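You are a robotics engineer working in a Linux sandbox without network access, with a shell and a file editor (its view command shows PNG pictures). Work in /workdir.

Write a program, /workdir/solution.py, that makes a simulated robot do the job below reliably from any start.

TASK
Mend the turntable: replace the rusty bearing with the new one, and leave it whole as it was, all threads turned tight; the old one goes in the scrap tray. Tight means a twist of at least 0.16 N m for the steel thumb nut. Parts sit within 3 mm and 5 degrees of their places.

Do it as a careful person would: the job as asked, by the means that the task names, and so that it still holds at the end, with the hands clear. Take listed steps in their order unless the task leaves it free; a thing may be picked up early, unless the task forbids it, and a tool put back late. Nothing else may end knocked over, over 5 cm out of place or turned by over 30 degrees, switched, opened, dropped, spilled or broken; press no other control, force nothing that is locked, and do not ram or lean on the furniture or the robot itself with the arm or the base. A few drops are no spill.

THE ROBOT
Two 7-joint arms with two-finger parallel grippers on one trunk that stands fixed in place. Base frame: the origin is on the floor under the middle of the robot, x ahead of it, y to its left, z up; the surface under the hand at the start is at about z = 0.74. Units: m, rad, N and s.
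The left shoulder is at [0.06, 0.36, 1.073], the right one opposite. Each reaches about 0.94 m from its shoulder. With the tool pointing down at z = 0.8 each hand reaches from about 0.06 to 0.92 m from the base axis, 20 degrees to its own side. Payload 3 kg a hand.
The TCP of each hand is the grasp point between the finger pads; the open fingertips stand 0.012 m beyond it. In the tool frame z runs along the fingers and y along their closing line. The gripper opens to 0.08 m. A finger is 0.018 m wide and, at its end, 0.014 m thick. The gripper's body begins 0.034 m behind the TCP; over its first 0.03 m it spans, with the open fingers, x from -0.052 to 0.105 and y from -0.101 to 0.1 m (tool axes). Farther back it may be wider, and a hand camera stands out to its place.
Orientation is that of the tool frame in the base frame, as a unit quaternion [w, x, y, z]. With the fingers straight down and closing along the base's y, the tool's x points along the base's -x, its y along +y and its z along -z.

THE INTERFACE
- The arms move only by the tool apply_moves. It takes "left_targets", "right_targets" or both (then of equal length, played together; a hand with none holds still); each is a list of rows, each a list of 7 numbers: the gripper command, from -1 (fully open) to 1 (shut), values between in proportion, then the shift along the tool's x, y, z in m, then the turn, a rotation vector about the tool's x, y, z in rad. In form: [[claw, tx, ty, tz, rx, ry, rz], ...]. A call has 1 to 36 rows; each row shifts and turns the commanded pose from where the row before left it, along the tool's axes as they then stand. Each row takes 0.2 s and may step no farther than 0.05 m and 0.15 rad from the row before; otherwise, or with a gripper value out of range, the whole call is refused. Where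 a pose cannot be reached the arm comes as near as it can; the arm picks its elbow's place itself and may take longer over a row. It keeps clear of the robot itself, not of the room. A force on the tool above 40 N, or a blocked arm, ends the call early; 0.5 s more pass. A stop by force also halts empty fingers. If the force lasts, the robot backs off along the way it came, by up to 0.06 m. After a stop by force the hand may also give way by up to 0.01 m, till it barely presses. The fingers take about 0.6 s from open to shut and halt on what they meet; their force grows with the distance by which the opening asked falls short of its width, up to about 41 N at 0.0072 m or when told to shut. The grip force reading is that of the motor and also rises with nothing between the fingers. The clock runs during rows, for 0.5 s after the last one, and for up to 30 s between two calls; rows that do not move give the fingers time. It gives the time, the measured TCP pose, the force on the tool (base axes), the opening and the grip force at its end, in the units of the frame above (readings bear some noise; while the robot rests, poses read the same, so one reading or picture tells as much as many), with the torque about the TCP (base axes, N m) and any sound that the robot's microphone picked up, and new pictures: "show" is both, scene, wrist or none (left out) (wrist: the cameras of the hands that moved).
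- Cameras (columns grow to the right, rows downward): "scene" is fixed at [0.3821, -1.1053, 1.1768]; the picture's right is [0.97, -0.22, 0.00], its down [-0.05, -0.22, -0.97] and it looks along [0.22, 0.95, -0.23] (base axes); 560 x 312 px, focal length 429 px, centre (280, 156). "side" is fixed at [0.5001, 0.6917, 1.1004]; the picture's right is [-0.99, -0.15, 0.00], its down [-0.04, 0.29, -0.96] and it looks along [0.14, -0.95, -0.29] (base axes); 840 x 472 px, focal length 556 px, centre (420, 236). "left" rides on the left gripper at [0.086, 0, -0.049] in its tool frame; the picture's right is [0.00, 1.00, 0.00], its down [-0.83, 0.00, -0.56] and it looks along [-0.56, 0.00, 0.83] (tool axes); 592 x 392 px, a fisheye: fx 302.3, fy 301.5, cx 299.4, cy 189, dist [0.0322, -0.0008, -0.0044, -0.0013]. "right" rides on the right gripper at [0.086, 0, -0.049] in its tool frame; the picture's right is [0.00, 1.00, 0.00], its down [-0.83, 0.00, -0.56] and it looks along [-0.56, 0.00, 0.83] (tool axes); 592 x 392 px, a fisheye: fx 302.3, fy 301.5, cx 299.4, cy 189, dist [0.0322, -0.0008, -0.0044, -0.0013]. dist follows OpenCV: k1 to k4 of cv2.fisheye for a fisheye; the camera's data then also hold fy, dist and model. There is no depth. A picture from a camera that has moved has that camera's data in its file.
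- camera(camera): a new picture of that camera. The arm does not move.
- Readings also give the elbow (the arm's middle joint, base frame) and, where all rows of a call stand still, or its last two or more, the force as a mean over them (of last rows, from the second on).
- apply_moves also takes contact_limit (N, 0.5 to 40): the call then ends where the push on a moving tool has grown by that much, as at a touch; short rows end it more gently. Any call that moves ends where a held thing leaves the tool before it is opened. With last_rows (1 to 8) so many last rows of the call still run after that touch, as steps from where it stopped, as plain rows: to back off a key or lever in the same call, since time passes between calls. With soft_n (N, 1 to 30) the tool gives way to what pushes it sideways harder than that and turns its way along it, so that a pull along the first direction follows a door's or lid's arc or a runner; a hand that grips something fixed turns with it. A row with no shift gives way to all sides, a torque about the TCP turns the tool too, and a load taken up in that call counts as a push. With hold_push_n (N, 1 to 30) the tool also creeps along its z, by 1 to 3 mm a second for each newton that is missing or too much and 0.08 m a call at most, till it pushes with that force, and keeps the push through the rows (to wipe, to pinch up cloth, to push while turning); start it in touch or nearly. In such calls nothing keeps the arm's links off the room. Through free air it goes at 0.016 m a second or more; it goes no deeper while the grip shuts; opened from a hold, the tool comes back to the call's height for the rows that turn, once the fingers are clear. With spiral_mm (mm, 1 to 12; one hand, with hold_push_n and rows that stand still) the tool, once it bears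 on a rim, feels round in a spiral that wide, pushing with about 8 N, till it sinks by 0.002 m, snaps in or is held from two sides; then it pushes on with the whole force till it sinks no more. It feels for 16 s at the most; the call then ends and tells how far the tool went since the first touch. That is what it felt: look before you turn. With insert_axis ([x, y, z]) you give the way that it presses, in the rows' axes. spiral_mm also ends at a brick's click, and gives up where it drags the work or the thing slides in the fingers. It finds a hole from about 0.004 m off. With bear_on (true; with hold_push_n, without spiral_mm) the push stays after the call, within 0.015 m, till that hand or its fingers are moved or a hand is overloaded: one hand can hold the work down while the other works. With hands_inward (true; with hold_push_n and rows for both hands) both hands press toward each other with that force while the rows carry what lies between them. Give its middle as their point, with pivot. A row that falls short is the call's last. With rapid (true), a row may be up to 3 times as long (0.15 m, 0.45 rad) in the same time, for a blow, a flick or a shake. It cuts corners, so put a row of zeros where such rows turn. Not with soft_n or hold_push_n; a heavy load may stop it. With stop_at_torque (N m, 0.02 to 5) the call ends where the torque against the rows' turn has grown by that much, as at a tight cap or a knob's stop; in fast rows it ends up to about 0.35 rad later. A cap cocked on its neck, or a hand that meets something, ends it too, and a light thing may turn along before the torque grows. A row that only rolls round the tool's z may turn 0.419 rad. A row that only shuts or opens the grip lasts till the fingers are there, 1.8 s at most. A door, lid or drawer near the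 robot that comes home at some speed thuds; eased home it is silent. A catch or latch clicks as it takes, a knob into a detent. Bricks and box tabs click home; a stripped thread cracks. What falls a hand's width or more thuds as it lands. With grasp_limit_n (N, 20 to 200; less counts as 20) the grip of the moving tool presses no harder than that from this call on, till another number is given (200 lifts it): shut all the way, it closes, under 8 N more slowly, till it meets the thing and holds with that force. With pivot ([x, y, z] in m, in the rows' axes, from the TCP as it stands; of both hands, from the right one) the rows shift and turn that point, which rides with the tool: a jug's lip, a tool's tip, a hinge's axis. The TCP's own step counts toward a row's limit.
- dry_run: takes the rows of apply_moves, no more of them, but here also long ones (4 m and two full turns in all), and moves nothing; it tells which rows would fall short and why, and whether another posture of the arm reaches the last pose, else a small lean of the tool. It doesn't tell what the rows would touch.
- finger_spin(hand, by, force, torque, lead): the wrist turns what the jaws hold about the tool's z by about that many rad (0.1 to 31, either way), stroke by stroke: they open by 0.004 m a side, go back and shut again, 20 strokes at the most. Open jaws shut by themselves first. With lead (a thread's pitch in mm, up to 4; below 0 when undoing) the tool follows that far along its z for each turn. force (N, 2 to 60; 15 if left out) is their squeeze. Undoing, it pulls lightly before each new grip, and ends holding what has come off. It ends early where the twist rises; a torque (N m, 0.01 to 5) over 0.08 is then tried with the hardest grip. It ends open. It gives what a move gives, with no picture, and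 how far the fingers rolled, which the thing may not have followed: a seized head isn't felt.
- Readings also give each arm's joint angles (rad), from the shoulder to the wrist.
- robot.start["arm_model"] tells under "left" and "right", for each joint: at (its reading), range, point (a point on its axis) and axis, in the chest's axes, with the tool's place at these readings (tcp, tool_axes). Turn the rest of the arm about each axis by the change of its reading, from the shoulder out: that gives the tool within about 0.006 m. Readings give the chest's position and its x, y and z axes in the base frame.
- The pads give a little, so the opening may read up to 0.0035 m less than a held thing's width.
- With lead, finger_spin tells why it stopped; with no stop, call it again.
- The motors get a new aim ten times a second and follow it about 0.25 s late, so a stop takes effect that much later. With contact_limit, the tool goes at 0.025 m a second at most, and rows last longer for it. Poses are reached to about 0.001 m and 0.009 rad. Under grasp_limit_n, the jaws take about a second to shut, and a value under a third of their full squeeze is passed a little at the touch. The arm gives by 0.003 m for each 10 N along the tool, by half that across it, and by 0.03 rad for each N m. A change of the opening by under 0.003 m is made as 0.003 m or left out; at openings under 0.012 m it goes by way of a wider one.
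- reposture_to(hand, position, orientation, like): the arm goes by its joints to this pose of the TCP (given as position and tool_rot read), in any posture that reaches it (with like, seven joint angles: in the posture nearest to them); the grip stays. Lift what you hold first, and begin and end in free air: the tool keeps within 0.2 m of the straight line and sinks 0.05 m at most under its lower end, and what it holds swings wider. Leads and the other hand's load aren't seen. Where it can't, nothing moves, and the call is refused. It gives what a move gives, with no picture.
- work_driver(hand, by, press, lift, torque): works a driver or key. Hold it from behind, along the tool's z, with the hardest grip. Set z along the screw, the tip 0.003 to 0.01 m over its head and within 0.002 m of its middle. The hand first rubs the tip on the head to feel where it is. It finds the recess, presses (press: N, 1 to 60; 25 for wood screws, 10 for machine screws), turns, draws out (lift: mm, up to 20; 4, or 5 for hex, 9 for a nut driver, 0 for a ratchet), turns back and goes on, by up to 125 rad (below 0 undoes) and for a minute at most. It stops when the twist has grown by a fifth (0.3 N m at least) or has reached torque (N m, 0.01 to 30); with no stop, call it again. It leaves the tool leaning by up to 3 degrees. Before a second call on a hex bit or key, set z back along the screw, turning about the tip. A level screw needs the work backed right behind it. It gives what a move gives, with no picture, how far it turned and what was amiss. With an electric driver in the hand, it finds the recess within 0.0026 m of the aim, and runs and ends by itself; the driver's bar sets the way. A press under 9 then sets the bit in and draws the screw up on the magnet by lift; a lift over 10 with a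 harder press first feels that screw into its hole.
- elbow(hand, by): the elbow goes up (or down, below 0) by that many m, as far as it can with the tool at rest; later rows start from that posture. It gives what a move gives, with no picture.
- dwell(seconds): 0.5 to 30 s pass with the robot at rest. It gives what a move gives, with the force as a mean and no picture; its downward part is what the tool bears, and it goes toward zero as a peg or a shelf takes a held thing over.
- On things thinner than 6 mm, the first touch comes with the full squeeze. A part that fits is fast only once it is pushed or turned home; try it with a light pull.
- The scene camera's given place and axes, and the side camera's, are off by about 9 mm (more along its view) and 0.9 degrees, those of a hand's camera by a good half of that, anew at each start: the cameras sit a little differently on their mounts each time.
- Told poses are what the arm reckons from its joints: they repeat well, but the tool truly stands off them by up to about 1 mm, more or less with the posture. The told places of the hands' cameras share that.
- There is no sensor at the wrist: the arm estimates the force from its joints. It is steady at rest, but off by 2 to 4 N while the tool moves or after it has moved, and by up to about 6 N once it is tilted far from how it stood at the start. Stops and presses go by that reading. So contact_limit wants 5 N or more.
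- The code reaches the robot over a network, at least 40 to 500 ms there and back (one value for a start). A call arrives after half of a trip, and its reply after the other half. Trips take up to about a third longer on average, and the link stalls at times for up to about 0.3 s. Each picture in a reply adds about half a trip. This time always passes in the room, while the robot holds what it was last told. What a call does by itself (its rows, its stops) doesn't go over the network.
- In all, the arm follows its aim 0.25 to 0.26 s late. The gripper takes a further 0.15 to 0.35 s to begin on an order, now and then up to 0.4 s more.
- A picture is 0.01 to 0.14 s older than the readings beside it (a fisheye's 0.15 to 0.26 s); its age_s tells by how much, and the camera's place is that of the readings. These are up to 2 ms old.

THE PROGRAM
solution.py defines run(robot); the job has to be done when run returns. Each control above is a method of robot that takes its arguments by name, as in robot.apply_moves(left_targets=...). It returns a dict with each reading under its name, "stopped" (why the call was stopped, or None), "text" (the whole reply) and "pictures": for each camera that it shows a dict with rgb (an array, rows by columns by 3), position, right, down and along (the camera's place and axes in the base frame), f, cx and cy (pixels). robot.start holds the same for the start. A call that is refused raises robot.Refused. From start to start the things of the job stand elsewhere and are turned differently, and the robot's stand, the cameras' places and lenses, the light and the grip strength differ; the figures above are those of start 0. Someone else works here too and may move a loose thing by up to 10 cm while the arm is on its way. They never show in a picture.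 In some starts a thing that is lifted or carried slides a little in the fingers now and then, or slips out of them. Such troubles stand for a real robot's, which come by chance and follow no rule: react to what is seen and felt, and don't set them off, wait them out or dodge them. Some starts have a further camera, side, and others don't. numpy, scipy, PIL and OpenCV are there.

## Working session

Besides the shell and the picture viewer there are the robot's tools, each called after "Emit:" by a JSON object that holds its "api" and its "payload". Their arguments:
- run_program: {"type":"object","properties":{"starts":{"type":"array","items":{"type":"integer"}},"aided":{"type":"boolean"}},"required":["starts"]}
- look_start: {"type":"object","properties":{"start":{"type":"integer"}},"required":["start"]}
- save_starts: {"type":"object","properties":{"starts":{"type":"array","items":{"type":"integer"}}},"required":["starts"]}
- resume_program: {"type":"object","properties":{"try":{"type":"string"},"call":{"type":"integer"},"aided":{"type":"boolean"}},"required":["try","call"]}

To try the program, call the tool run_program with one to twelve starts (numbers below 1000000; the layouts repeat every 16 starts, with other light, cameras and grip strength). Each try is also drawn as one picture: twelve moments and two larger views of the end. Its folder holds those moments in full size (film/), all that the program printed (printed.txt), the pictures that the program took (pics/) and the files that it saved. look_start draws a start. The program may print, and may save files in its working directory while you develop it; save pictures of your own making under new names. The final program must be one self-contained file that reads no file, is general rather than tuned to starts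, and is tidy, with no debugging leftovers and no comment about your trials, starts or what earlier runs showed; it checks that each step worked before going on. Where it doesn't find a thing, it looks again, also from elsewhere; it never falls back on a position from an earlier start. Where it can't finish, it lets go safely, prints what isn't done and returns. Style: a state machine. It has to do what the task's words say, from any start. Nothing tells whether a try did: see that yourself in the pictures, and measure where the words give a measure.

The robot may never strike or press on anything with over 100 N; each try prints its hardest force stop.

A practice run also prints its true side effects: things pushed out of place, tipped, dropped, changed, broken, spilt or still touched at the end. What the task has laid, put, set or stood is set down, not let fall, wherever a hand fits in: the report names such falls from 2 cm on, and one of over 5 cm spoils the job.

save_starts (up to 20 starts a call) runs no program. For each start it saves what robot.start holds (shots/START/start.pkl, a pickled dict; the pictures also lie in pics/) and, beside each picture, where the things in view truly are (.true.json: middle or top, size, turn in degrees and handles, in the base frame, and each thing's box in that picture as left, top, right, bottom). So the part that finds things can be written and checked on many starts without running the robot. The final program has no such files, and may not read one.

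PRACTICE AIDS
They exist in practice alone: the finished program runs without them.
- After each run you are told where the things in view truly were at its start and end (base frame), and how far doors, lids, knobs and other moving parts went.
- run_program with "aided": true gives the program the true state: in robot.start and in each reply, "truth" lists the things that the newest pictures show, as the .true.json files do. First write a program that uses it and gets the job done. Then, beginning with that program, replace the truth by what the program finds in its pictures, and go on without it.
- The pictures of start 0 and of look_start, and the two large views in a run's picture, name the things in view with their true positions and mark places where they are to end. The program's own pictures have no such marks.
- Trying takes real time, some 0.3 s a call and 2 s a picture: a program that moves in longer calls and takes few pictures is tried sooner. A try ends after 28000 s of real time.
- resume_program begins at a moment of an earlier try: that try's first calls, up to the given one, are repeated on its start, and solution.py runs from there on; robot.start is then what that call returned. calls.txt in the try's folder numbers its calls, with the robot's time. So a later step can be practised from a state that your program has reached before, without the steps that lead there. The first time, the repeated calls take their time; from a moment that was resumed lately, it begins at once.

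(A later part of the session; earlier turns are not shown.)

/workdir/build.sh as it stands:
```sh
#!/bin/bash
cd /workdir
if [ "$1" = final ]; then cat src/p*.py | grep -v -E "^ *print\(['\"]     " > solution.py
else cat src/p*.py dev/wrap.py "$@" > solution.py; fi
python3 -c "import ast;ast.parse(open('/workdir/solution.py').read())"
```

Emit:
{"api": "run_program", "payload": {"starts": [171,169,176,177,178,179,180,181], "aided": true}}

```text
start 171: the program ran to its end; ended at 713 s after 384 calls; force stops 0; side effects: none; picture: runs/036_start171/film.png
truly, at the start (base frame, m): turntable base middle [0.758, 0.083, 0.802], turned -59.0 degrees; new bearing middle [0.694, 0.236, 0.75], turned -68.0 degrees; black index disc middle [0.758, 0.083, 0.791], turned -59.0 degrees; brass sleeve middle [0.758, 0.083, 0.807], turned -59.0 degrees; white platter middle [0.758, 0.083, 0.822], turned -59.0 degrees; blue collar middle [0.758, 0.083, 0.833], turned -59.0 degrees; steel thumb nut middle [0.758, 0.083, 0.847], turned -59.0 degrees; red dust cap middle [0.758, 0.083, 0.863], turned -59.0 degrees; rusty bearing middle [0.758, 0.083, 0.778], turned -59.0 degrees; turn scrap top [0.686, -0.107, 0.744], turned -63.0 degrees; folded teal t-shirt middle [0.605, -0.315, 0.771], turned -89.0 degrees; folded teal t-shirt middle [0.615, -0.311, 0.75], turned -91.0 degrees; trophy middle [0.765, -0.24, 0.766], turned -90.0 degrees; scrap tray middle [0.686, -0.107, 0.748], turned -63.0 degrees; cube care case middle [0.63, 0.45, 0.752], turned -90.0 degrees; spares tray middle [0.694, 0.236, 0.748], turned -68.0 degrees
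truly, at the end (base frame, m): turntable base middle [0.758, 0.083, 0.802], turned -59.0 degrees; new bearing middle [0.758, 0.083, 0.778], turned -49.0 degrees; black index disc middle [0.758, 0.083, 0.791], turned -94.0 degrees; brass sleeve middle [0.758, 0.083, 0.807], turned -60.0 degrees; white platter middle [0.758, 0.083, 0.822], turned -60.0 degrees; blue collar middle [0.758, 0.083, 0.833], turned -60.0 degrees; steel thumb nut middle [0.758, 0.083, 0.847], turned -83.0 degrees; red dust cap middle [0.758, 0.083, 0.863], turned -61.0 degrees; rusty bearing middle [0.687, -0.107, 0.75], turned -103.0 degrees; turn scrap top [0.687, -0.107, 0.744], turned -63.0 degrees; blue dropper cap middle [0.502, 0.6, 0.751], turned -90.0 degrees; red oil dropper middle [0.553, 0.6, 0.771], turned -90.0 degrees; yellow tension key middle [0.605, 0.6, 0.763], turned -90.0 degrees; cube care case middle [0.63, 0.45, 0.752], turned -90.0 degrees
#133 t=262 Setback in 'take_off': induced drop of brass sleeve at [0.757 0.083 0.857]
#188 t=368 Setback in 'fetch': induced drop of new bearing at [0.693 0.235 0.891]
#189 t=370 Looking for the new bearing.
#360 t=673 The nut has taken 0.34 N m and is down tight.
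#384 t=713 The turntable is mended.

start 169: the program ran to its end; ended at 600 s after 358 calls; force stops 0; side effects: none; picture: runs/036_start169/film.png
truly, at the start (base frame, m): turntable base middle [0.543, -0.043, 0.802], turned -90.0 degrees; new bearing middle [0.521, 0.151, 0.75], turned -103.0 degrees; black index disc middle [0.543, -0.043, 0.791], turned -90.0 degrees; brass sleeve middle [0.543, -0.043, 0.807], turned -90.0 degrees; white platter middle [0.543, -0.043, 0.822], turned -90.0 degrees; blue collar middle [0.543, -0.043, 0.833], turned -90.0 degrees; steel thumb nut middle [0.543, -0.043, 0.847], turned -90.0 degrees; red dust cap middle [0.543, -0.043, 0.863], turned -90.0 degrees; rusty bearing middle [0.543, -0.043, 0.778], turned -90.0 degrees; turn scrap top [0.532, -0.167, 0.744], turned -91.0 degrees; spares tray middle [0.521, 0.151, 0.748], turned -103.0 degrees; cube care case middle [0.48, 0.35, 0.752], turned -90.0 degrees; orange cloth middle [0.711, 0.286, 0.755], its own corners [[0.679, 0.386, 0.741], [0.713, 0.311, 0.741], [0.788, 0.224, 0.741], [0.758, 0.324, 0.742]], 27% lying open; folded teal t-shirt middle [0.455, -0.415, 0.771], turned -89.0 degrees; folded teal t-shirt middle [0.465, -0.411, 0.75], turned -91.0 degrees; scrap tray middle [0.532, -0.167, 0.748], turned -91.0 degrees
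truly, at the end (base frame, m): turntable base middle [0.543, -0.043, 0.802], turned -90.0 degrees; new bearing middle [0.543, -0.044, 0.778], turned -131.0 degrees; black index disc middle [0.544, -0.044, 0.791], turned -90.0 degrees; brass sleeve middle [0.543, -0.043, 0.807], turned -93.0 degrees; white platter middle [0.543, -0.044, 0.822], turned -90.0 degrees; blue collar middle [0.543, -0.044, 0.833], turned -90.0 degrees; steel thumb nut middle [0.543, -0.043, 0.847], turned 167.0 degrees; red dust cap middle [0.543, -0.043, 0.863], turned -94.0 degrees; rusty bearing middle [0.533, -0.167, 0.75], turned 19.0 degrees; turn scrap top [0.532, -0.167, 0.744], turned -91.0 degrees; red oil dropper middle [0.403, 0.5, 0.771], turned -90.0 degrees; yellow tension key middle [0.455, 0.5, 0.763], turned -90.0 degrees; folded teal t-shirt middle [0.455, -0.415, 0.771], turned -89.0 degrees; blue dropper cap middle [0.352, 0.5, 0.751], turned -90.0 degrees; green tin lid middle [0.513, 0.5, 0.745], turned -90.0 degrees; folded teal t-shirt middle [0.465, -0.411, 0.75], turned -91.0 degrees
#333 t=565 The nut has taken 0.48 N m and is down tight.
#358 t=600 The turntable is mended.

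start 176: the program ran to its end; ended at 688 s after 363 calls; force stops 0; side effects: none; picture: runs/036_start176/film.png
truly, at the start (base frame, m): turntable base middle [0.719, -0.003, 0.802], turned -146.0 degrees; new bearing middle [0.629, 0.206, 0.75], turned -61.0 degrees; black index disc middle [0.719, -0.003, 0.791], turned -146.0 degrees; brass sleeve middle [0.719, -0.003, 0.807], turned -146.0 degrees; white platter middle [0.719, -0.003, 0.822], turned -146.0 degrees; blue collar middle [0.719, -0.003, 0.833], turned -146.0 degrees; steel thumb nut middle [0.719, -0.003, 0.847], turned -146.0 degrees; red dust cap middle [0.719, -0.003, 0.863], turned -146.0 degrees; rusty bearing middle [0.719, -0.003, 0.778], turned -146.0 degrees; turn scrap top [0.705, -0.151, 0.744], turned -73.0 degrees; spares tray middle [0.629, 0.206, 0.748], turned -61.0 degrees; folded teal t-shirt middle [0.555, -0.365, 0.771], turned -89.0 degrees; folded teal t-shirt middle [0.565, -0.361, 0.75], turned -91.0 degrees; scrap tray middle [0.705, -0.151, 0.748], turned -73.0 degrees; cube care case middle [0.58, 0.4, 0.752], turned -90.0 degrees; trophy middle [0.715, -0.29, 0.766], turned -90.0 degrees
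truly, at the end (base frame, m): turntable base middle [0.719, -0.003, 0.802], turned -146.0 degrees; new bearing middle [0.72, -0.003, 0.778], turned -106.0 degrees; black index disc middle [0.72, -0.003, 0.791], turned -145.0 degrees; brass sleeve middle [0.72, -0.003, 0.807], turned -131.0 degrees; white platter middle [0.72, -0.003, 0.822], turned -146.0 degrees; blue collar middle [0.719, -0.003, 0.833], turned -160.0 degrees; steel thumb nut middle [0.719, -0.003, 0.847], turned 111.0 degrees; red dust cap middle [0.719, -0.003, 0.863], turned -145.0 degrees; rusty bearing middle [0.707, -0.152, 0.75], turned -156.0 degrees; turn scrap top [0.705, -0.151, 0.744], turned -73.0 degrees; red oil dropper middle [0.503, 0.55, 0.771], turned -90.0 degrees; blue dropper cap middle [0.452, 0.55, 0.751], turned -90.0 degrees; yellow tension key middle [0.555, 0.55, 0.763], turned -90.0 degrees; folded teal t-shirt middle [0.555, -0.365, 0.771], turned -89.0 degrees; cube care case middle [0.58, 0.4, 0.752], turned -90.0 degrees; green tin lid middle [0.613, 0.55, 0.745], turned -90.0 degrees
#211 t=411 Setback in 'fetch': induced drop of brass sleeve at [ 0.549 -0.033  0.865]
#213 t=415 Looking for the brass sleeve.
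#339 t=643 The nut has taken 0.44 N m and is down tight.
#363 t=688 The turntable is mended.

start 177: the program ran to its end; ended at 804 s after 411 calls; force stops 0; side effects: none; picture: runs/036_start177/film.png
truly, at the start (base frame, m): turntable base middle [0.626, -0.013, 0.802], turned -114.0 degrees; new bearing middle [0.655, 0.157, 0.75], turned -112.0 degrees; black index disc middle [0.626, -0.013, 0.791], turned -114.0 degrees; brass sleeve middle [0.626, -0.013, 0.807], turned -114.0 degrees; white platter middle [0.626, -0.013, 0.822], turned -114.0 degrees; blue collar middle [0.626, -0.013, 0.833], turned -114.0 degrees; steel thumb nut middle [0.626, -0.013, 0.847], turned -114.0 degrees; red dust cap middle [0.626, -0.013, 0.863], turned -114.0 degrees; rusty bearing middle [0.626, -0.013, 0.778], turned -114.0 degrees; turn scrap top [0.676, -0.212, 0.744], turned -53.0 degrees; folded teal t-shirt middle [0.555, -0.414, 0.771], turned -89.0 degrees; folded teal t-shirt middle [0.565, -0.41, 0.75], turned -91.0 degrees; scrap tray middle [0.676, -0.212, 0.748], turned -53.0 degrees; spares tray middle [0.655, 0.157, 0.748], turned -112.0 degrees; trophy middle [0.715, -0.34, 0.766], turned -90.0 degrees; cube care case middle [0.58, 0.35, 0.752], turned -90.0 degrees
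truly, at the end (base frame, m): turntable base middle [0.626, -0.013, 0.802], turned -114.0 degrees; new bearing middle [0.627, -0.013, 0.778], turned -150.0 degrees; black index disc middle [0.626, -0.013, 0.791], turned -94.0 degrees; brass sleeve middle [0.626, -0.013, 0.807], turned -117.0 degrees; white platter middle [0.626, -0.013, 0.822], turned -113.0 degrees; blue collar middle [0.626, -0.013, 0.833], turned -113.0 degrees; steel thumb nut middle [0.626, -0.013, 0.847], turned 145.0 degrees; red dust cap middle [0.626, -0.013, 0.863], turned -113.0 degrees; rusty bearing middle [0.676, -0.212, 0.75], turned -131.0 degrees; turn scrap top [0.676, -0.212, 0.744], turned -53.0 degrees; red oil dropper middle [0.503, 0.5, 0.771], turned -90.0 degrees; blue dropper cap middle [0.452, 0.5, 0.751], turned -90.0 degrees; yellow tension key middle [0.555, 0.5, 0.763], turned -90.0 degrees; folded teal t-shirt middle [0.555, -0.414, 0.771], turned -89.0 degrees; folded teal t-shirt middle [0.565, -0.41, 0.75], turned -91.0 degrees; green tin lid middle [0.613, 0.5, 0.745], turned -90.0 degrees
#136 t=280 Setback in 'take_off': induced drop of brass sleeve at [ 0.626 -0.014  0.828]
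#144 t=295 Looking for the brass sleeve.
#208 t=420 Setback in 'fit': induced drop of black index disc at [0.534 0.052 0.893]
#209 t=422 Looking for the black index disc.
#227 t=463 Looking for the black index disc.
#259 t=517 Looking for the brass sleeve.
#387 t=758 The nut has taken 0.46 N m and is down tight.
#411 t=804 The turntable is mended.

start 178: the program ran to its end; ended at 692 s after 430 calls; force stops 0; side effects: none; picture: runs/036_start178/film.png
truly, at the start (base frame, m): turntable base middle [0.738, 0.047, 0.802], turned -84.0 degrees; new bearing middle [0.713, 0.243, 0.75], turned -113.0 degrees; black index disc middle [0.738, 0.047, 0.791], turned -84.0 degrees; brass sleeve middle [0.738, 0.047, 0.807], turned -84.0 degrees; white platter middle [0.738, 0.047, 0.822], turned -84.0 degrees; blue collar middle [0.738, 0.047, 0.833], turned -84.0 degrees; steel thumb nut middle [0.738, 0.047, 0.847], turned -84.0 degrees; red dust cap middle [0.738, 0.047, 0.863], turned -84.0 degrees; rusty bearing middle [0.738, 0.047, 0.778], turned -84.0 degrees; turn scrap top [0.671, -0.107, 0.744], turned -117.0 degrees; spares tray middle [0.713, 0.243, 0.748], turned -113.0 degrees; cube care case middle [0.63, 0.45, 0.752], turned -90.0 degrees; folded teal t-shirt middle [0.605, -0.314, 0.771], turned -89.0 degrees; folded teal t-shirt middle [0.615, -0.31, 0.75], turned -91.0 degrees; scrap tray middle [0.671, -0.107, 0.748], turned -117.0 degrees; trophy middle [0.765, -0.24, 0.766], turned -90.0 degrees
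truly, at the end (base frame, m): turntable base middle [0.738, 0.047, 0.802], turned -84.0 degrees; new bearing middle [0.738, 0.048, 0.778], turned -128.0 degrees; black index disc middle [0.739, 0.047, 0.791], turned -84.0 degrees; brass sleeve middle [0.739, 0.047, 0.807], turned -79.0 degrees; white platter middle [0.739, 0.047, 0.822], turned -84.0 degrees; blue collar middle [0.739, 0.047, 0.833], turned -84.0 degrees; steel thumb nut middle [0.738, 0.047, 0.847], turned -180.0 degrees; red dust cap middle [0.738, 0.047, 0.863], turned 26.0 degrees; rusty bearing middle [0.673, -0.106, 0.75], turned -127.0 degrees; turn scrap top [0.671, -0.107, 0.744], turned -117.0 degrees; blue dropper cap middle [0.502, 0.6, 0.751], turned -90.0 degrees; red oil dropper middle [0.553, 0.6, 0.771], turned -90.0 degrees; yellow tension key middle [0.605, 0.6, 0.763], turned -90.0 degrees; cube care case middle [0.63, 0.45, 0.752], turned -90.0 degrees
#208 t=346 Setback in 'fetch': induced drop of brass sleeve at [0.59  0.026 0.892]
#209 t=348 Looking for the brass sleeve.
#342 t=551 The nut has taken 0.58 N m and is down tight.
#357 t=571 Setback in 'fit': induced drop of red dust cap at [0.74  0.048 0.892]
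#360 t=573 Looking for the red dust cap.
#382 t=617 Looking for the red dust cap.
#401 t=652 Looking for the red dust cap.
#430 t=692 The turntable is mended.

start 179: the program ran to its end; ended at 156 s after 86 calls; force stops 0; side effects: none; picture: runs/036_start179/film.png
truly, at the start (base frame, m): turntable base middle [0.588, 0.1, 0.802], turned -112.0 degrees; new bearing middle [0.634, 0.263, 0.75], turned -125.0 degrees; black index disc middle [0.588, 0.1, 0.791], turned -112.0 degrees; brass sleeve middle [0.588, 0.1, 0.807], turned -112.0 degrees; white platter middle [0.588, 0.1, 0.822], turned -112.0 degrees; blue collar middle [0.588, 0.1, 0.833], turned -112.0 degrees; steel thumb nut middle [0.588, 0.1, 0.847], turned -112.0 degrees; red dust cap middle [0.588, 0.1, 0.863], turned -112.0 degrees; rusty bearing middle [0.588, 0.1, 0.778], turned -112.0 degrees; turn scrap top [0.662, -0.065, 0.744], turned -101.0 degrees; spares tray middle [0.634, 0.263, 0.748], turned -125.0 degrees; folded teal t-shirt middle [0.505, -0.264, 0.771], turned -89.0 degrees; trophy middle [0.665, -0.19, 0.766], turned -90.0 degrees; folded teal t-shirt middle [0.515, -0.26, 0.75], turned -91.0 degrees; scrap tray middle [0.662, -0.065, 0.748], turned -101.0 degrees; cube care case middle [0.53, 0.5, 0.752], turned -90.0 degrees
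truly, at the end (base frame, m): turntable base middle [0.588, 0.1, 0.802], turned -112.0 degrees; new bearing middle [0.634, 0.263, 0.75], turned -125.0 degrees; black index disc middle [0.588, 0.1, 0.791], turned -112.0 degrees; brass sleeve middle [0.588, 0.1, 0.807], turned -112.0 degrees; white platter middle [0.588, 0.1, 0.822], turned -112.0 degrees; blue collar middle [0.588, 0.1, 0.833], turned -112.0 degrees; steel thumb nut middle [0.588, 0.1, 0.847], turned -112.0 degrees; red dust cap middle [0.223, 0.044, 0.054], turned -60.0 degrees; rusty bearing middle [0.588, 0.1, 0.778], turned -112.0 degrees; turn scrap top [0.662, -0.065, 0.744], turned -101.0 degrees; red oil dropper middle [0.453, 0.65, 0.771], turned -90.0 degrees; cube care case middle [0.53, 0.5, 0.752], turned -90.0 degrees; blue dropper cap middle [0.402, 0.65, 0.751], turned -90.0 degrees; yellow tension key middle [0.505, 0.65, 0.763], turned -90.0 degrees; green tin lid middle [0.563, 0.65, 0.745], turned -90.0 degrees; big cube core middle [0.57, -0.695, 0.779], turned -90.0 degrees
#33 t=54 Setback in 'park': induced drop of red dust cap at [0.547 0.114 0.892]
#36 t=56 Looking for the red dust cap.
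#84 t=150 The red dust cap is nowhere to be seen.
#86 t=155 Not done: fit the new bearing, fit the black index disc, fit the brass sleeve, fit the white platter, fit the blue collar, fit the steel thumb nut, fit the red

start 180: the program ran to its end; ended at 661 s after 407 calls; force stops 0; side effects: none; picture: runs/036_start180/film.png
truly, at the start (base frame, m): turntable base middle [0.756, 0.064, 0.802], turned -93.0 degrees; new bearing middle [0.708, 0.249, 0.75], turned -109.0 degrees; black index disc middle [0.756, 0.064, 0.791], turned -93.0 degrees; brass sleeve middle [0.756, 0.064, 0.807], turned -93.0 degrees; white platter middle [0.756, 0.064, 0.822], turned -93.0 degrees; blue collar middle [0.756, 0.064, 0.833], turned -93.0 degrees; steel thumb nut middle [0.756, 0.064, 0.847], turned -93.0 degrees; red dust cap middle [0.756, 0.064, 0.863], turned -93.0 degrees; rusty bearing middle [0.756, 0.064, 0.778], turned -93.0 degrees; turn scrap top [0.758, -0.09, 0.744], turned -88.0 degrees; spares tray middle [0.708, 0.249, 0.748], turned -109.0 degrees; cube care case middle [0.68, 0.45, 0.752], turned -90.0 degrees; folded teal t-shirt middle [0.655, -0.314, 0.771], turned -89.0 degrees; folded teal t-shirt middle [0.665, -0.31, 0.75], turned -91.0 degrees; trophy middle [0.815, -0.24, 0.766], turned -90.0 degrees; red oil dropper middle [0.603, 0.6, 0.771], turned -90.0 degrees
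truly, at the end (base frame, m): turntable base middle [0.756, 0.064, 0.802], turned -93.0 degrees; new bearing middle [0.757, 0.064, 0.778], turned -123.0 degrees; black index disc middle [0.757, 0.065, 0.791], turned -93.0 degrees; brass sleeve middle [0.756, 0.064, 0.807], turned -92.0 degrees; white platter middle [0.756, 0.064, 0.822], turned 144.0 degrees; blue collar middle [0.756, 0.064, 0.833], turned -96.0 degrees; steel thumb nut middle [0.756, 0.064, 0.847], turned 153.0 degrees; red dust cap middle [0.756, 0.064, 0.863], turned -128.0 degrees; rusty bearing middle [0.757, -0.089, 0.75], turned -118.0 degrees; turn scrap top [0.759, -0.09, 0.744], turned -88.0 degrees; blue dropper cap middle [0.552, 0.6, 0.751], turned -90.0 degrees; red oil dropper middle [0.603, 0.6, 0.771], turned -90.0 degrees
#121 t=206 Setback in 'park': induced drop of white platter at [0.67  0.127 0.892]
#122 t=208 Looking for the white platter.
#144 t=247 Looking for the white platter.
#236 t=389 Setback in 'fetch': the fingers met something on the way down to the brass sleeve
#245 t=413 Setback in 'rescue': the fingers met something on the way down to the brass sleeve
#247 t=419 Looking for the brass sleeve.
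#373 t=612 The nut has taken 0.35 N m and is down tight.
#379 t=620 Looking for the red dust cap.
#407 t=661 The turntable is mended.

start 181: the program ran to its end; ended at 690 s after 424 calls; force stops 0; side effects: none; picture: runs/036_start181/film.png
truly, at the start (base frame, m): turntable base middle [0.62, -0.016, 0.802], turned -46.0 degrees; new bearing middle [0.681, 0.151, 0.75], turned -110.0 degrees; black index disc middle [0.62, -0.016, 0.791], turned -46.0 degrees; brass sleeve middle [0.62, -0.016, 0.807], turned -46.0 degrees; white platter middle [0.62, -0.016, 0.822], turned -46.0 degrees; blue collar middle [0.62, -0.016, 0.833], turned -46.0 degrees; steel thumb nut middle [0.62, -0.016, 0.847], turned -46.0 degrees; red dust cap middle [0.62, -0.016, 0.863], turned -46.0 degrees; rusty bearing middle [0.62, -0.016, 0.778], turned -46.0 degrees; turn scrap top [0.658, -0.177, 0.744], turned -75.0 degrees; folded teal t-shirt middle [0.505, -0.414, 0.771], turned -89.0 degrees; folded teal t-shirt middle [0.515, -0.41, 0.75], turned -91.0 degrees; trophy middle [0.665, -0.34, 0.766], turned -90.0 degrees; scrap tray middle [0.658, -0.177, 0.748], turned -75.0 degrees; spares tray middle [0.681, 0.151, 0.748], turned -110.0 degrees; cube care case middle [0.53, 0.35, 0.752], turned -90.0 degrees
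truly, at the end (base frame, m): turntable base middle [0.62, -0.016, 0.802], turned -46.0 degrees; new bearing middle [0.62, -0.016, 0.778], turned -31.0 degrees; black index disc middle [0.62, -0.016, 0.791], turned -77.0 degrees; brass sleeve middle [0.621, -0.016, 0.807], turned -51.0 degrees; white platter middle [0.62, -0.016, 0.822], turned -61.0 degrees; blue collar middle [0.62, -0.016, 0.833], turned -45.0 degrees; steel thumb nut middle [0.62, -0.016, 0.847], turned -155.0 degrees; red dust cap middle [0.62, -0.016, 0.863], turned -63.0 degrees; rusty bearing middle [0.659, -0.178, 0.75], turned -60.0 degrees; turn scrap top [0.658, -0.177, 0.744], turned -75.0 degrees; red oil dropper middle [0.453, 0.5, 0.771], turned -90.0 degrees; blue dropper cap middle [0.402, 0.5, 0.751], turned -90.0 degrees; yellow tension key middle [0.505, 0.5, 0.763], turned -90.0 degrees; folded teal t-shirt middle [0.505, -0.414, 0.771], turned -89.0 degrees; folded teal t-shirt middle [0.515, -0.41, 0.75], turned -91.0 degrees; green tin lid middle [0.563, 0.5, 0.745], turned -90.0 degrees
#150 t=255 Setback in 'park': induced drop of black index disc at [ 0.569 -0.012  0.892]
#151 t=257 Looking for the black index disc.
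#169 t=291 Looking for the black index disc.
#206 t=346 Setback in 'fit': induced drop of new bearing at [0.63  0.013 0.892]
#209 t=348 Looking for the new bearing.
#400 t=656 The nut has taken 0.51 N m and is down tight.
#424 t=690 The turntable is mended.
```

```bash
cd /workdir && ./build.sh final && wc -l solution.py && sed -n 1,420p solution.py
```

```text
1489 solution.py
"""Mend the turntable: strip the spindle, scrap the rusty bearing, fit the new one and rebuild the stack.

Parts are handled with the tool leaning by 45 degrees, camera uppermost: the spindle then passes
between palm and camera, and the camera looks straight down on whatever is between the fingers.
Only the nut is turned with the tool upright.
"""
from collections import Counter, namedtuple
from contextlib import suppress
from itertools import product

import cv2
import numpy as np
from scipy.optimize import least_squares
from scipy.spatial.transform import Rotation

UP = np.array([0.0, 0.0, 1.0])

# Sizes and heights of the things of the job, in m.
TABLE = 0.740
MAT_SIZE = np.array([0.440, 0.500])
BASE_SIZE = np.array([0.120, 0.090])
BASE_TOP = TABLE + 0.030
SPINDLE_TOP = TABLE + 0.123
TRAY_WIDTH = 0.095
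TRAY_WALL = 0.003
TRAY_FLOOR = TABLE + 0.004
TRAY_RIM = TABLE + 0.016
THREAD_PITCH = 0.00125
THREAD_TURNS = 6

# A part with a bevel is closed on top. The rings are radii on the upper face, each with its colour.
# A boss (diameter, height) is a narrower foot under the part.
Part = namedtuple("Part", "name diameter height bore bevel seat rings boss", defaults=[(0.0, 0.0)])
RUSTY = Part("rusty bearing", 0.032, 0.012, 0.011, 0.0, TABLE + 0.032, ((0.008, "brown"), (0.013, "brown")))
NEW = Part("new bearing", 0.032, 0.012, 0.011, 0.0, TABLE + 0.032, ((0.0105, "blue"), (0.0068, "pale")))
DISC = Part("black index disc", 0.048, 0.014, 0.011, 0.0, TABLE + 0.044, ((0.011, "black"), (0.020, "black")))
SLEEVE = Part("brass sleeve", 0.022, 0.018, 0.011, 0.0, TABLE + 0.058, ((0.0083, "brass"),))
PLATTER = Part("white platter", 0.058, 0.012, 0.011, 0.0, TABLE + 0.076, ((0.017, "white"), (0.025, "white")))
COLLAR = Part("blue collar", 0.028, 0.011, 0.011, 0.0, TABLE + 0.088, ((0.008, "blue"), (0.012, "blue")))
NUT = Part("steel thumb nut", 0.029, 0.014, 0.009, 0.0, TABLE + 0.100, ((0.008, "pale"), (0.012, "pale")), (0.017, 0.005))
CAP = Part("red dust cap", 0.016, 0.016, 0.010, 0.003, TABLE + 0.115, ((0.0055, "red"),))
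UPPER_PARTS = [DISC, SLEEVE, PLATTER, COLLAR, NUT, CAP]


def heading(angle):
    """Level unit vectors at the given angles."""
    return np.stack([np.cos(angle), np.sin(angle), np.zeros_like(angle, dtype=float)], axis=-1)


def at_height(point, z):
    return np.array([point[0], point[1], z])


def gap(a, b):
    """Distance between two points as seen from above."""
    return float(np.hypot(a[0] - b[0], a[1] - b[1]))


def ramp(value, low, high):
    """0 at low, 1 at high, linear in between."""
    return np.clip((value - low) / (high - low), 0.0, 1.0)


def box_corners(xs, ys, zs):
    return np.array([[x, y, z] for x in xs for y in ys for z in zs])


# ---------------------------------------------------------------------------------------------- pictures

class View:
    """A picture of a hand's fisheye camera, with the geometry that maps the room into it."""

    def __init__(self, picture, tcp, tool_axes, opening, mount):
        self.told_origin = np.array(picture["position"])
        self.told_axes = np.array([picture["right"], picture["down"], picture["along"]]).T
        self.focal = np.array([picture["f"], picture["fy"]])
        self.middle = np.array([picture["cx"], picture["cy"]])
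        self.distortion = np.r_[np.array(picture["dist"])[::-1], 1.0]
        self.remount(mount)
        rgb = picture["rgb"].astype(np.float32)
        dimmest = rgb.min(axis=2)
        white = np.median(rgb[dimmest >= np.percentile(dimmest, 65)], axis=0)
        self.rgb = blur(rgb / np.maximum(white, 1), 0.7)
        self.visible = np.zeros(dimmest.shape, np.float32)
        self.visible[3:-3, 3:-3] = 1
        for side in (-1, 1):
            pad = box_corners((-0.010, 0.010), side * (opening / 2 + np.array([0.001, 0.016])), (-0.012, 0.013))
            shank = box_corners((-0.012, 0.012), side * (opening / 2 + np.array([0.006, 0.034])), (-0.036, -0.008))
            for corners in (pad, shank):
                self.cover(self.visible, tcp + corners @ tool_axes.T)

    def remount(self, mount):
        """Correct the told place of the camera by a shift and a turn in its own axes."""
        self.origin = self.told_origin + self.told_axes @ mount[:3]
        self.axes = self.told_axes @ Rotation.from_rotvec(mount[3:]).as_matrix()

    def project(self, points):
        local = (points - self.origin) @ self.axes
        across = np.maximum(np.hypot(local[..., 0], local[..., 1]), 1e-9)
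        angle = np.minimum(np.arctan2(across, local[..., 2]), 1.5)
        scale = angle * np.polyval(self.distortion, angle ** 2) / across
        return self.middle + self.focal * local[..., :2] * scale[..., None]

    def cover(self, mask, points):
        """Clear the part of a mask that a convex body with these corners hides."""
        hull = cv2.convexHull(np.round(self.project(points)).astype(np.int32))
        cv2.fillConvexPoly(mask, hull, 0)
        cv2.polylines(mask, [hull], True, 0, 5)

    @staticmethod
    def sample(image, pixels):
        """Values of an image at an array of pixel positions; 0 outside of it."""
        flat = pixels.reshape(-1, 2).astype(np.float32)
        grid = np.resize(flat, (len(flat) // 1024 + 1, 1024, 2))
        values = cv2.remap(image, grid, None, cv2.INTER_LINEAR).reshape(-1, *image.shape[2:])
        return values[:len(flat)].reshape(pixels.shape[:-1] + image.shape[2:])

    def read(self, image, points):
        return self.sample(image, self.project(points))

    def likeness(self, colour):
        """How well each pixel fits a named colour, from 0 to 1."""
        light = self.rgb.max(axis=2)
        red, green, blue = np.moveaxis(self.rgb, 2, 0) / (light + 0.05)
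        grey = ramp(np.ptp(self.rgb, axis=2) / (light + 0.05), 0.22, 0.13)
        tests = {
            "red": lambda: ramp(red - np.maximum(green, blue), 0.38, 0.50),
            "green": lambda: ramp(green - np.maximum(red, blue), 0.12, 0.25),
            "blue": lambda: ramp(blue - np.maximum(red, green), 0.15, 0.28),
            "brown": lambda: ramp(red - green, 0.05, 0.14) * ramp(red - green, 0.52, 0.42) * ramp(green - blue, -0.03, 0.02),
            "brass": lambda: ramp(green - blue, 0.25, 0.38) * ramp(red - green, 0.02, 0.10),
            "tan": lambda: ramp(green - blue, 0.08, 0.14) * ramp(red - green, 0.22, 0.16) * ramp(red - green, 0.0, 0.04),
            "slate": lambda: ramp(light, 0.82, 0.70) * ramp(blue - red, 0.42, 0.32) * ramp(np.maximum(red, green) - blue, 0.12, 0.05),
            "black": lambda: grey * ramp(light, 0.55, 0.42),
            "pale": lambda: ramp(np.ptp(self.rgb, axis=2) / (light + 0.05), 0.45, 0.30) * ramp(light, 0.28, 0.40),
            "white": lambda: grey * ramp(light, 0.55, 0.70),
        }
        return (tests[colour]() * self.visible).astype(np.float32)

    def edges(self, points, along, outward, reach, visible, rising=False):
        """Look for the edge nearest to each point of an outline, up to reach pixels to either side.

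        Returns the edges' pixels, their normals in the picture and their weights.
        With rising, only edges that get brighter outward count.
        """
        pixels = self.project(points)
        normals = (self.project(points + 1e-4 * along) - pixels)[:, ::-1] * [1, -1]
        normals /= np.linalg.norm(normals, axis=1)[:, None] + 1e-12
        normals[np.sum(normals * (self.project(points + 1e-4 * outward) - pixels), axis=1) < 0] *= -1
        steps = np.arange(-reach - 1, reach + 1.01, 0.5)
        lines = pixels[:, None] + steps[:, None] * normals[:, None]
        profile = self.sample(self.rgb, lines)
        slope = profile[:, 2:] - profile[:, :-2]
        strength = np.maximum(slope.mean(axis=2), 0) if rising else np.sqrt((slope ** 2).mean(axis=2))
        best = 1 + np.argmax((strength * (1 - 0.5 * (steps[1:-1] / (reach + 1)) ** 2))[:, 1:-1], axis=1)
        before, peak, after = (strength[np.arange(len(best)), best + k] for k in (-1, 0, 1))
        offset = steps[best + 1] + np.clip(0.25 * (after - before) / (2 * peak - before - after + 1e-6), -0.5, 0.5)
        weights = ramp(peak, 0.01, 0.05) * (peak >= np.maximum(before, after)) * (self.sample(visible, lines).min(axis=1) > 0.9)
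        return pixels + offset[:, None] * normals, normals, weights


def level_grid(centre, half, step, z):
    """A square grid of points on a level plane, indexed by x, then y."""
    span = np.arange(-round(half / step), round(half / step) + 1) * step
    x, y = np.meshgrid(centre[0] + span, centre[1] + span, indexing="ij")
    return np.stack([x, y, np.full_like(x, z)], axis=-1)


def peaks(score, grid, least, apart):
    """The points of a grid where a score is highest for so many cells around, the best first."""
    chosen = (score >= cv2.dilate(score, np.ones((2 * apart + 1,) * 2))) & (score > least)
    return grid[chosen][np.argsort(-score[chosen])]


def blur(image, width):
    return cv2.GaussianBlur(image, (0, 0), width)


def grain(image, visible, scale=1.0):
    """Cosine and sine of twice the direction in which an image changes, fading where it hardly does."""
    first, second = np.gradient(image, axis=(0, 1))
    power = (first ** 2 + second ** 2).mean(axis=2) + (0.012 * scale) ** 2
    weight = cv2.erode(visible, np.ones((3, 3))) / power
    return np.dstack([(first ** 2 - second ** 2).mean(axis=2) * weight, (2 * first * second).mean(axis=2) * weight]).astype(np.float32)


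def misfit(view, points, edges):
    """Weighted distances, in pixels, from outline points to the edges that were found for them."""
    pixels, normals, weights = edges
    return weights * np.sum((view.project(points) - pixels) * normals, axis=1)


def best_rectangle(fits, grid, size, margin, corner_marks=None, marks_at=None):
    """Pose (x, y, yaw) and score of the rectangle that best holds a patch in a map of fitting colour."""
    step = grid[1, 0, 0] - grid[0, 0, 0]
    offsets = level_grid((0, 0), np.hypot(*size) / 2 + 2 * margin, step, 0)
    best = (None, -np.inf)
    for yaw in np.arange(0, np.pi, np.pi / 36):
        local = np.abs(offsets @ heading(np.array([yaw, yaw + np.pi / 2])).T)
        beyond = (local - size / 2).max(axis=2)
        inside, around = beyond < 0, (beyond > margin / 2) & (beyond < 1.5 * margin)
        score = cv2.filter2D(fits, -1, (inside / inside.sum() - around / around.sum()).astype(np.float32))
        if corner_marks is not None:
            near = np.linalg.norm(local - marks_at, axis=2) < 1.5 * step
            score += cv2.filter2D(corner_marks, -1, (near / near.sum()).astype(np.float32))
        index = np.unravel_index(score.argmax(), score.shape)
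        if score[index] > best[1]:
            best = (np.r_[grid[index][:2], yaw], float(score[index]))
    return best


# ---------------------------------------------------------------------------------------------- the base

SCREWS = box_corners((-0.049, 0.049), (-0.0338, 0.0338), (BASE_TOP + 0.001,))


def placed(points, pose):
    """Points given in the base's own axes, with the base at the pose (x, y, yaw)."""
    return Rotation.from_rotvec(UP * pose[2]).apply(points) + at_height(pose, 0)


def spot_base(view, centre, half):
    """Rough pose and score of the base: a dark rectangle with a bright screw in each corner."""
    grid = level_grid(centre, half + 0.1, 0.002, BASE_TOP)
    slate = view.read(view.likeness("slate"), grid)
    light = view.read(view.rgb.mean(axis=2), grid)
    ring = (np.abs(np.linalg.norm(level_grid((0, 0), 0.008, 0.002, 0), axis=2) - 0.006) < 0.001).astype(np.uint8)
    surround = cv2.dilate(light, ring)
    dots = ramp(light / (surround + 0.02), 1.03, 1.25) * (surround < 0.75)
    return best_rectangle(slate, grid, BASE_SIZE, 0.012, cv2.dilate(dots, np.ones((5, 5))), SCREWS[-1, :2])


def find_screw(view, point, visible):
    """Middle of the bright screw head near a point, or None where it is hidden."""
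    offsets = level_grid((0, 0), 0.007, 0.00035, 0)
    radius = np.linalg.norm(offsets, axis=2)
    ring, disc = (radius > 0.005) & (radius < 0.0065), radius < 0.0046
    for _ in range(5):
        light = view.read(view.rgb, point + offsets).mean(axis=2)
        ground = np.median(light[ring]) + 0.02
        head = ramp(light / ground, 1.1, 1.5) * disc
        if head.sum() < 20:
            return None
        point = point + np.tensordot(head, offsets, 2) / head.sum()
    bare = ground < 0.7 and np.percentile(light[ring], 95) < 1.35 * ground
    return point if bare and view.read(visible, point + offsets[disc]).min() > 0.9 else None


class BaseSighting:
    """The screws and the upper edges of the base, as measured in one view around a supposed pose."""

    def __init__(self, view, pose, hiding=()):
        self.view = view
        visible = view.visible.copy()
        for body in hiding:
            view.cover(visible, body)
        seen = [find_screw(view, screw, visible) for screw in placed(SCREWS, pose)]
        self.screws = SCREWS[[point is not None for point in seen]]
        self.screw_pixels = view.project(np.array([point for point in seen if point is not None]).reshape(-1, 3))
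        outward = heading(np.repeat(np.arange(4) * np.pi / 2, 16))
        along = np.cross(UP, outward) * np.tile(np.linspace(-0.42, 0.42, 16), 4)[:, None]
        self.rim = (outward / 2 + along) * np.r_[BASE_SIZE + 0.0002, 0] + UP * BASE_TOP
        rim, outward = placed(self.rim, pose), placed(outward, (0, 0, pose[2]))
        pixels, normals, weights = view.edges(rim, np.cross(UP, outward), outward, 3, visible, rising=True)
        self.edges = pixels, normals, weights * (np.sum((rim - view.origin) * outward, axis=1) > 0.002)

    def errors(self, pose, edge_weight):
        """Misfits in pixels, were the base at this pose."""
        return np.r_[(self.view.project(placed(self.screws, pose)) - self.screw_pixels).ravel(),
                     edge_weight * misfit(self.view, placed(self.rim, pose), self.edges)]

    def support(self, pose):
        """Number of screws, plus that of whole sides' worth of edge points, that agree with this pose."""
        errors = np.abs(self.errors(pose, 1.0))
        screws, edges = errors[:2 * len(self.screws)].reshape(-1, 2), errors[2 * len(self.screws):]
        return float(np.sum(screws.max(axis=1) < 2.5) + np.sum((edges < 1.5) & (self.edges[2] > 0.9)) / 16)


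def fit_base(view, pose, hiding=()):
    """Refine the base's pose in a view; returns it with its support."""
    for edge_weight in (0.05, 0.4, 0.4):
        start, sighting = pose, BaseSighting(view, pose, hiding)
        pose = least_squares(lambda new: np.r_[sighting.errors(new, edge_weight), (new - start) * [50, 50, 5]],
                             start, loss="soft_l1", f_scale=0.3, x_scale=[1e-3, 1e-3, 1e-2]).x
    return pose, sighting.support(pose)


def fit_mount(views, poses):
    """The camera's true mounting and the base's pose that best explain several views of the base."""
    spread = np.array([0.005] * 3 + [0.010] * 3)

    def errors(unknowns):
        for view in views:
            view.remount(unknowns[:6])
        return np.concatenate([0.3 * unknowns[:6] / spread] + [each.errors(unknowns[6:], edge_weight) for each in sightings])

    unknowns = np.r_[np.zeros(6), poses[0]]
    for edge_weight in (0.05, 0.2, 0.4):
        sightings = [BaseSighting(view, pose) for view, pose in zip(views, poses)]
        unknowns = least_squares(errors, unknowns, loss="soft_l1", f_scale=0.3, x_scale=np.r_[spread, 1e-3, 1e-3, 1e-2]).x
        poses = [unknowns[6:]] * len(views)
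        errors(unknowns)
    return unknowns[:6], unknowns[6:], min(each.support(unknowns[6:]) for each in sightings)


# ---------------------------------------------------------------------------------------------- parts and trays

Pose = namedtuple("Pose", "centre axis")


def circle(axis, count):
    """Unit vectors all round an axis."""
    first = np.cross(axis, UP if abs(axis[2]) < 0.9 else heading(0.0))
    first /= np.linalg.norm(first)
    angles = np.arange(count)[:, None] * 2 * np.pi / count
    return np.cos(angles) * first + np.sin(angles) * np.cross(axis, first)


def cylinder(centre, diameter, height, axis=UP):
    """Points on both rims of a cylinder."""
    rim = centre + circle(axis, 24) * diameter / 2
    return np.vstack([rim - axis * height / 2, rim + axis * height / 2])


def stand(part, axis):
    """Height of a part's middle over its lowest point."""
    return (part.diameter * np.hypot(axis[0], axis[1]) + part.height * abs(axis[2])) / 2


def silhouette(centre, axis, eye, diameter, height, bevel=0.0):
    """Points, tangents and outward directions of the silhouette of a cylinder, the rim's points first."""
    sight, radius, out = eye - centre, diameter / 2, circle(axis, 48)
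    ends = np.where(out @ sight > radius, -1.0, 1.0) * np.copysign(1.0, sight @ axis)
    tip = np.abs(out @ sight) > abs(axis @ sight)
    inset, drop = (bevel * ((ends > 0) & corner)[:, None] for corner in (tip, ~tip))
    rim = centre + out * (radius - inset) + axis * (ends[:, None] * height / 2 - drop)
    pieces = [(rim, np.cross(axis, out), out + axis * (ends * tip)[:, None])]
    across = np.cross(axis, sight) / np.linalg.norm(sight)
    count = int(15 * np.linalg.norm(across) * (height - bevel) / diameter)
    levels = ((np.arange(count)[:, None] + 0.5) / max(count, 1)) * (height - bevel) - height / 2
    for side in (across, -across) if count else ():
        side = np.tile(side / np.linalg.norm(side), (count, 1))
        pieces.append((centre + side * radius + levels * axis, np.tile(axis, (count, 1)), side))
    return [np.vstack(each) for each in zip(*pieces)]


def part_outline(part, pose, eye):
    """The same for a whole part, with its boss and the near rim of its bore where they show."""
    (centre, axis), (boss_diameter, boss_height) = pose, part.boss
    facing, out = (eye - centre) @ axis, circle(axis, 24)
    pieces = [silhouette(centre + axis * boss_height / 2, axis, eye, part.diameter, part.height - boss_height, part.bevel)]
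    if boss_height:
        boss = silhouette(centre - axis * (part.height - boss_height) / 2, axis, eye, boss_diameter, boss_height)
        under = centre - axis * (part.height / 2 - boss_height)
        crossing = boss[0] + np.outer((under - boss[0]) @ axis / max(facing, 1e-6), eye - centre)
        shows = (facing < 0) | (np.linalg.norm(crossing - under, axis=1) > part.diameter / 2)
        pieces.append([each[shows] for each in boss])
    if facing < 0 or not part.bevel:
        pieces.append((centre + out * part.bore / 2 + axis * np.copysign(part.height / 2, facing), np.cross(axis, out), out))
    return [np.vstack(each) for each in zip(*pieces)]


def fit_part(views, part, pose, rise=1e-6, tilt=1e-6):
    """Refine a part's pose on its outline, and tell the share of it that agrees; height and axis may be off by rise and tilt."""
    spread, start = np.array([0.01, 0.01, rise, tilt, tilt, tilt]), pose.centre

    def errors(step):
        turn = Rotation.from_rotvec(step[3:]).as_matrix()
        moved = [pose.centre + step[:3] + (points - pose.centre) @ turn.T for points, _, _ in outlines]
        return np.concatenate([*map(misfit, views, moved, edges), (step + np.r_[pose.centre - start, 0, 0, 0]) / spread])

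    for reach in (4, 2, 2):
        outlines = [part_outline(part, pose, view.origin) for view in views]
        edges = [view.edges(*outline, reach, view.visible) for view, outline in zip(views, outlines)]
        result = least_squares(errors, np.zeros(6), bounds=(-2 * spread, 2 * spread), loss="cauchy", f_scale=reach / 3, x_scale=spread / 10)
        pose = Pose(pose.centre + result.x[:3], Rotation.from_rotvec(result.x[3:]).apply(pose.axis))
    weights = np.concatenate([each[2] for each in edges])
    in_sight = sum(np.sum(view.read(view.visible, outline[0]) > 0.9) for view, outline in zip(views, outlines))
    return pose, float(weights @ (np.abs(result.fun[:-6]) < 1.3 * weights) / max(in_sight, 16))


def face_colours(view, part, top, visible):
    """How well the rings round the middle of a level face have the part's colours, from 0 to 1."""
    rings = [(top + circle(UP, 36) * radius, view.likeness(colour) * visible) for radius, colour in part.rings]
    return min(view.read(fits, ring).sum() / max(view.read(visible, ring).sum(), 8) for ring, fits in rings)


def resemblance(view, part, centre):
    """How much a place looks like the part lying flat: by its colours, its dark bore and its contrast with the ground."""
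    top, out = centre + UP * part.height / 2, circle(UP, 36)
    face, *ground = (top + out * (part.diameter / 2 + beyond) for beyond in (-0.003, 0.002, 0.007))
    seen = view.read(view.visible, face) * view.read(view.visible, ground[1])
    contrast = ramp(np.abs(view.read(view.rgb, face) - view.read(view.rgb, np.array(ground))).max(axis=(0, 2)), 0.03, 0.08)
    score = face_colours(view, part, top, view.visible) * (contrast @ seen) / max(seen.sum(), 24)
    middle, rest = (np.median(view.read(view.rgb, points).max(axis=1)) for points in (top + out * part.bore / 5, face))
    return float(score * (ramp(middle / rest, 0.6, 0.8) if part.bevel else ramp(middle, 0.62, 0.48)))


def spot_part(view, part, centre, half, floor):
    """The likeliest places of a part that lies flat at this height, by its rims and its colour."""
    pixel = np.linalg.norm(view.origin - at_height(centre, floor)) / view.focal[0]
    step = max(pixel, 0.0005)
    grid = level_grid(centre, half + part.diameter / 2, step, floor + part.height)
    straight, slanted = np.moveaxis(grain(view.read(view.rgb, grid), view.read(view.visible, grid), step / pixel), 2, 0)
    offsets = level_grid((0, 0), part.diameter / 2 + 2 * step, step, 0)
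    radius, twice = np.linalg.norm(offsets, axis=2), 2 * np.arctan2(offsets[..., 1], offsets[..., 0])

    def mean(field, kernel, factor=1.0):
        return cv2.filter2D(field.astype(np.float32), -1, (factor * kernel / kernel.sum()).astype(np.float32))

    rims = [np.exp(-((radius - size / 2) / step) ** 2) for size in (part.diameter, part.bore)[:1 if part.bevel else 2]]
    score = np.mean([mean(straight, rim, np.cos(twice)) + mean(slanted, rim, np.sin(twice)) for rim in rims], axis=0)
    size, colour = part.rings[0]
    score *= ramp(mean(view.read(view.likeness(colour), grid), np.exp(-((radius - size) / step) ** 2)), 0.1, 0.5)
    score *= np.abs(grid[..., :2] - centre[:2]).max(axis=2) <= half
    return peaks(score, grid, 0.15, 3)[:4] - UP * part.height / 2


def find_part(view, part, centre, half, floor):
    """All that looks like this part lying flat near a place, as (pose, score), the best first."""
```

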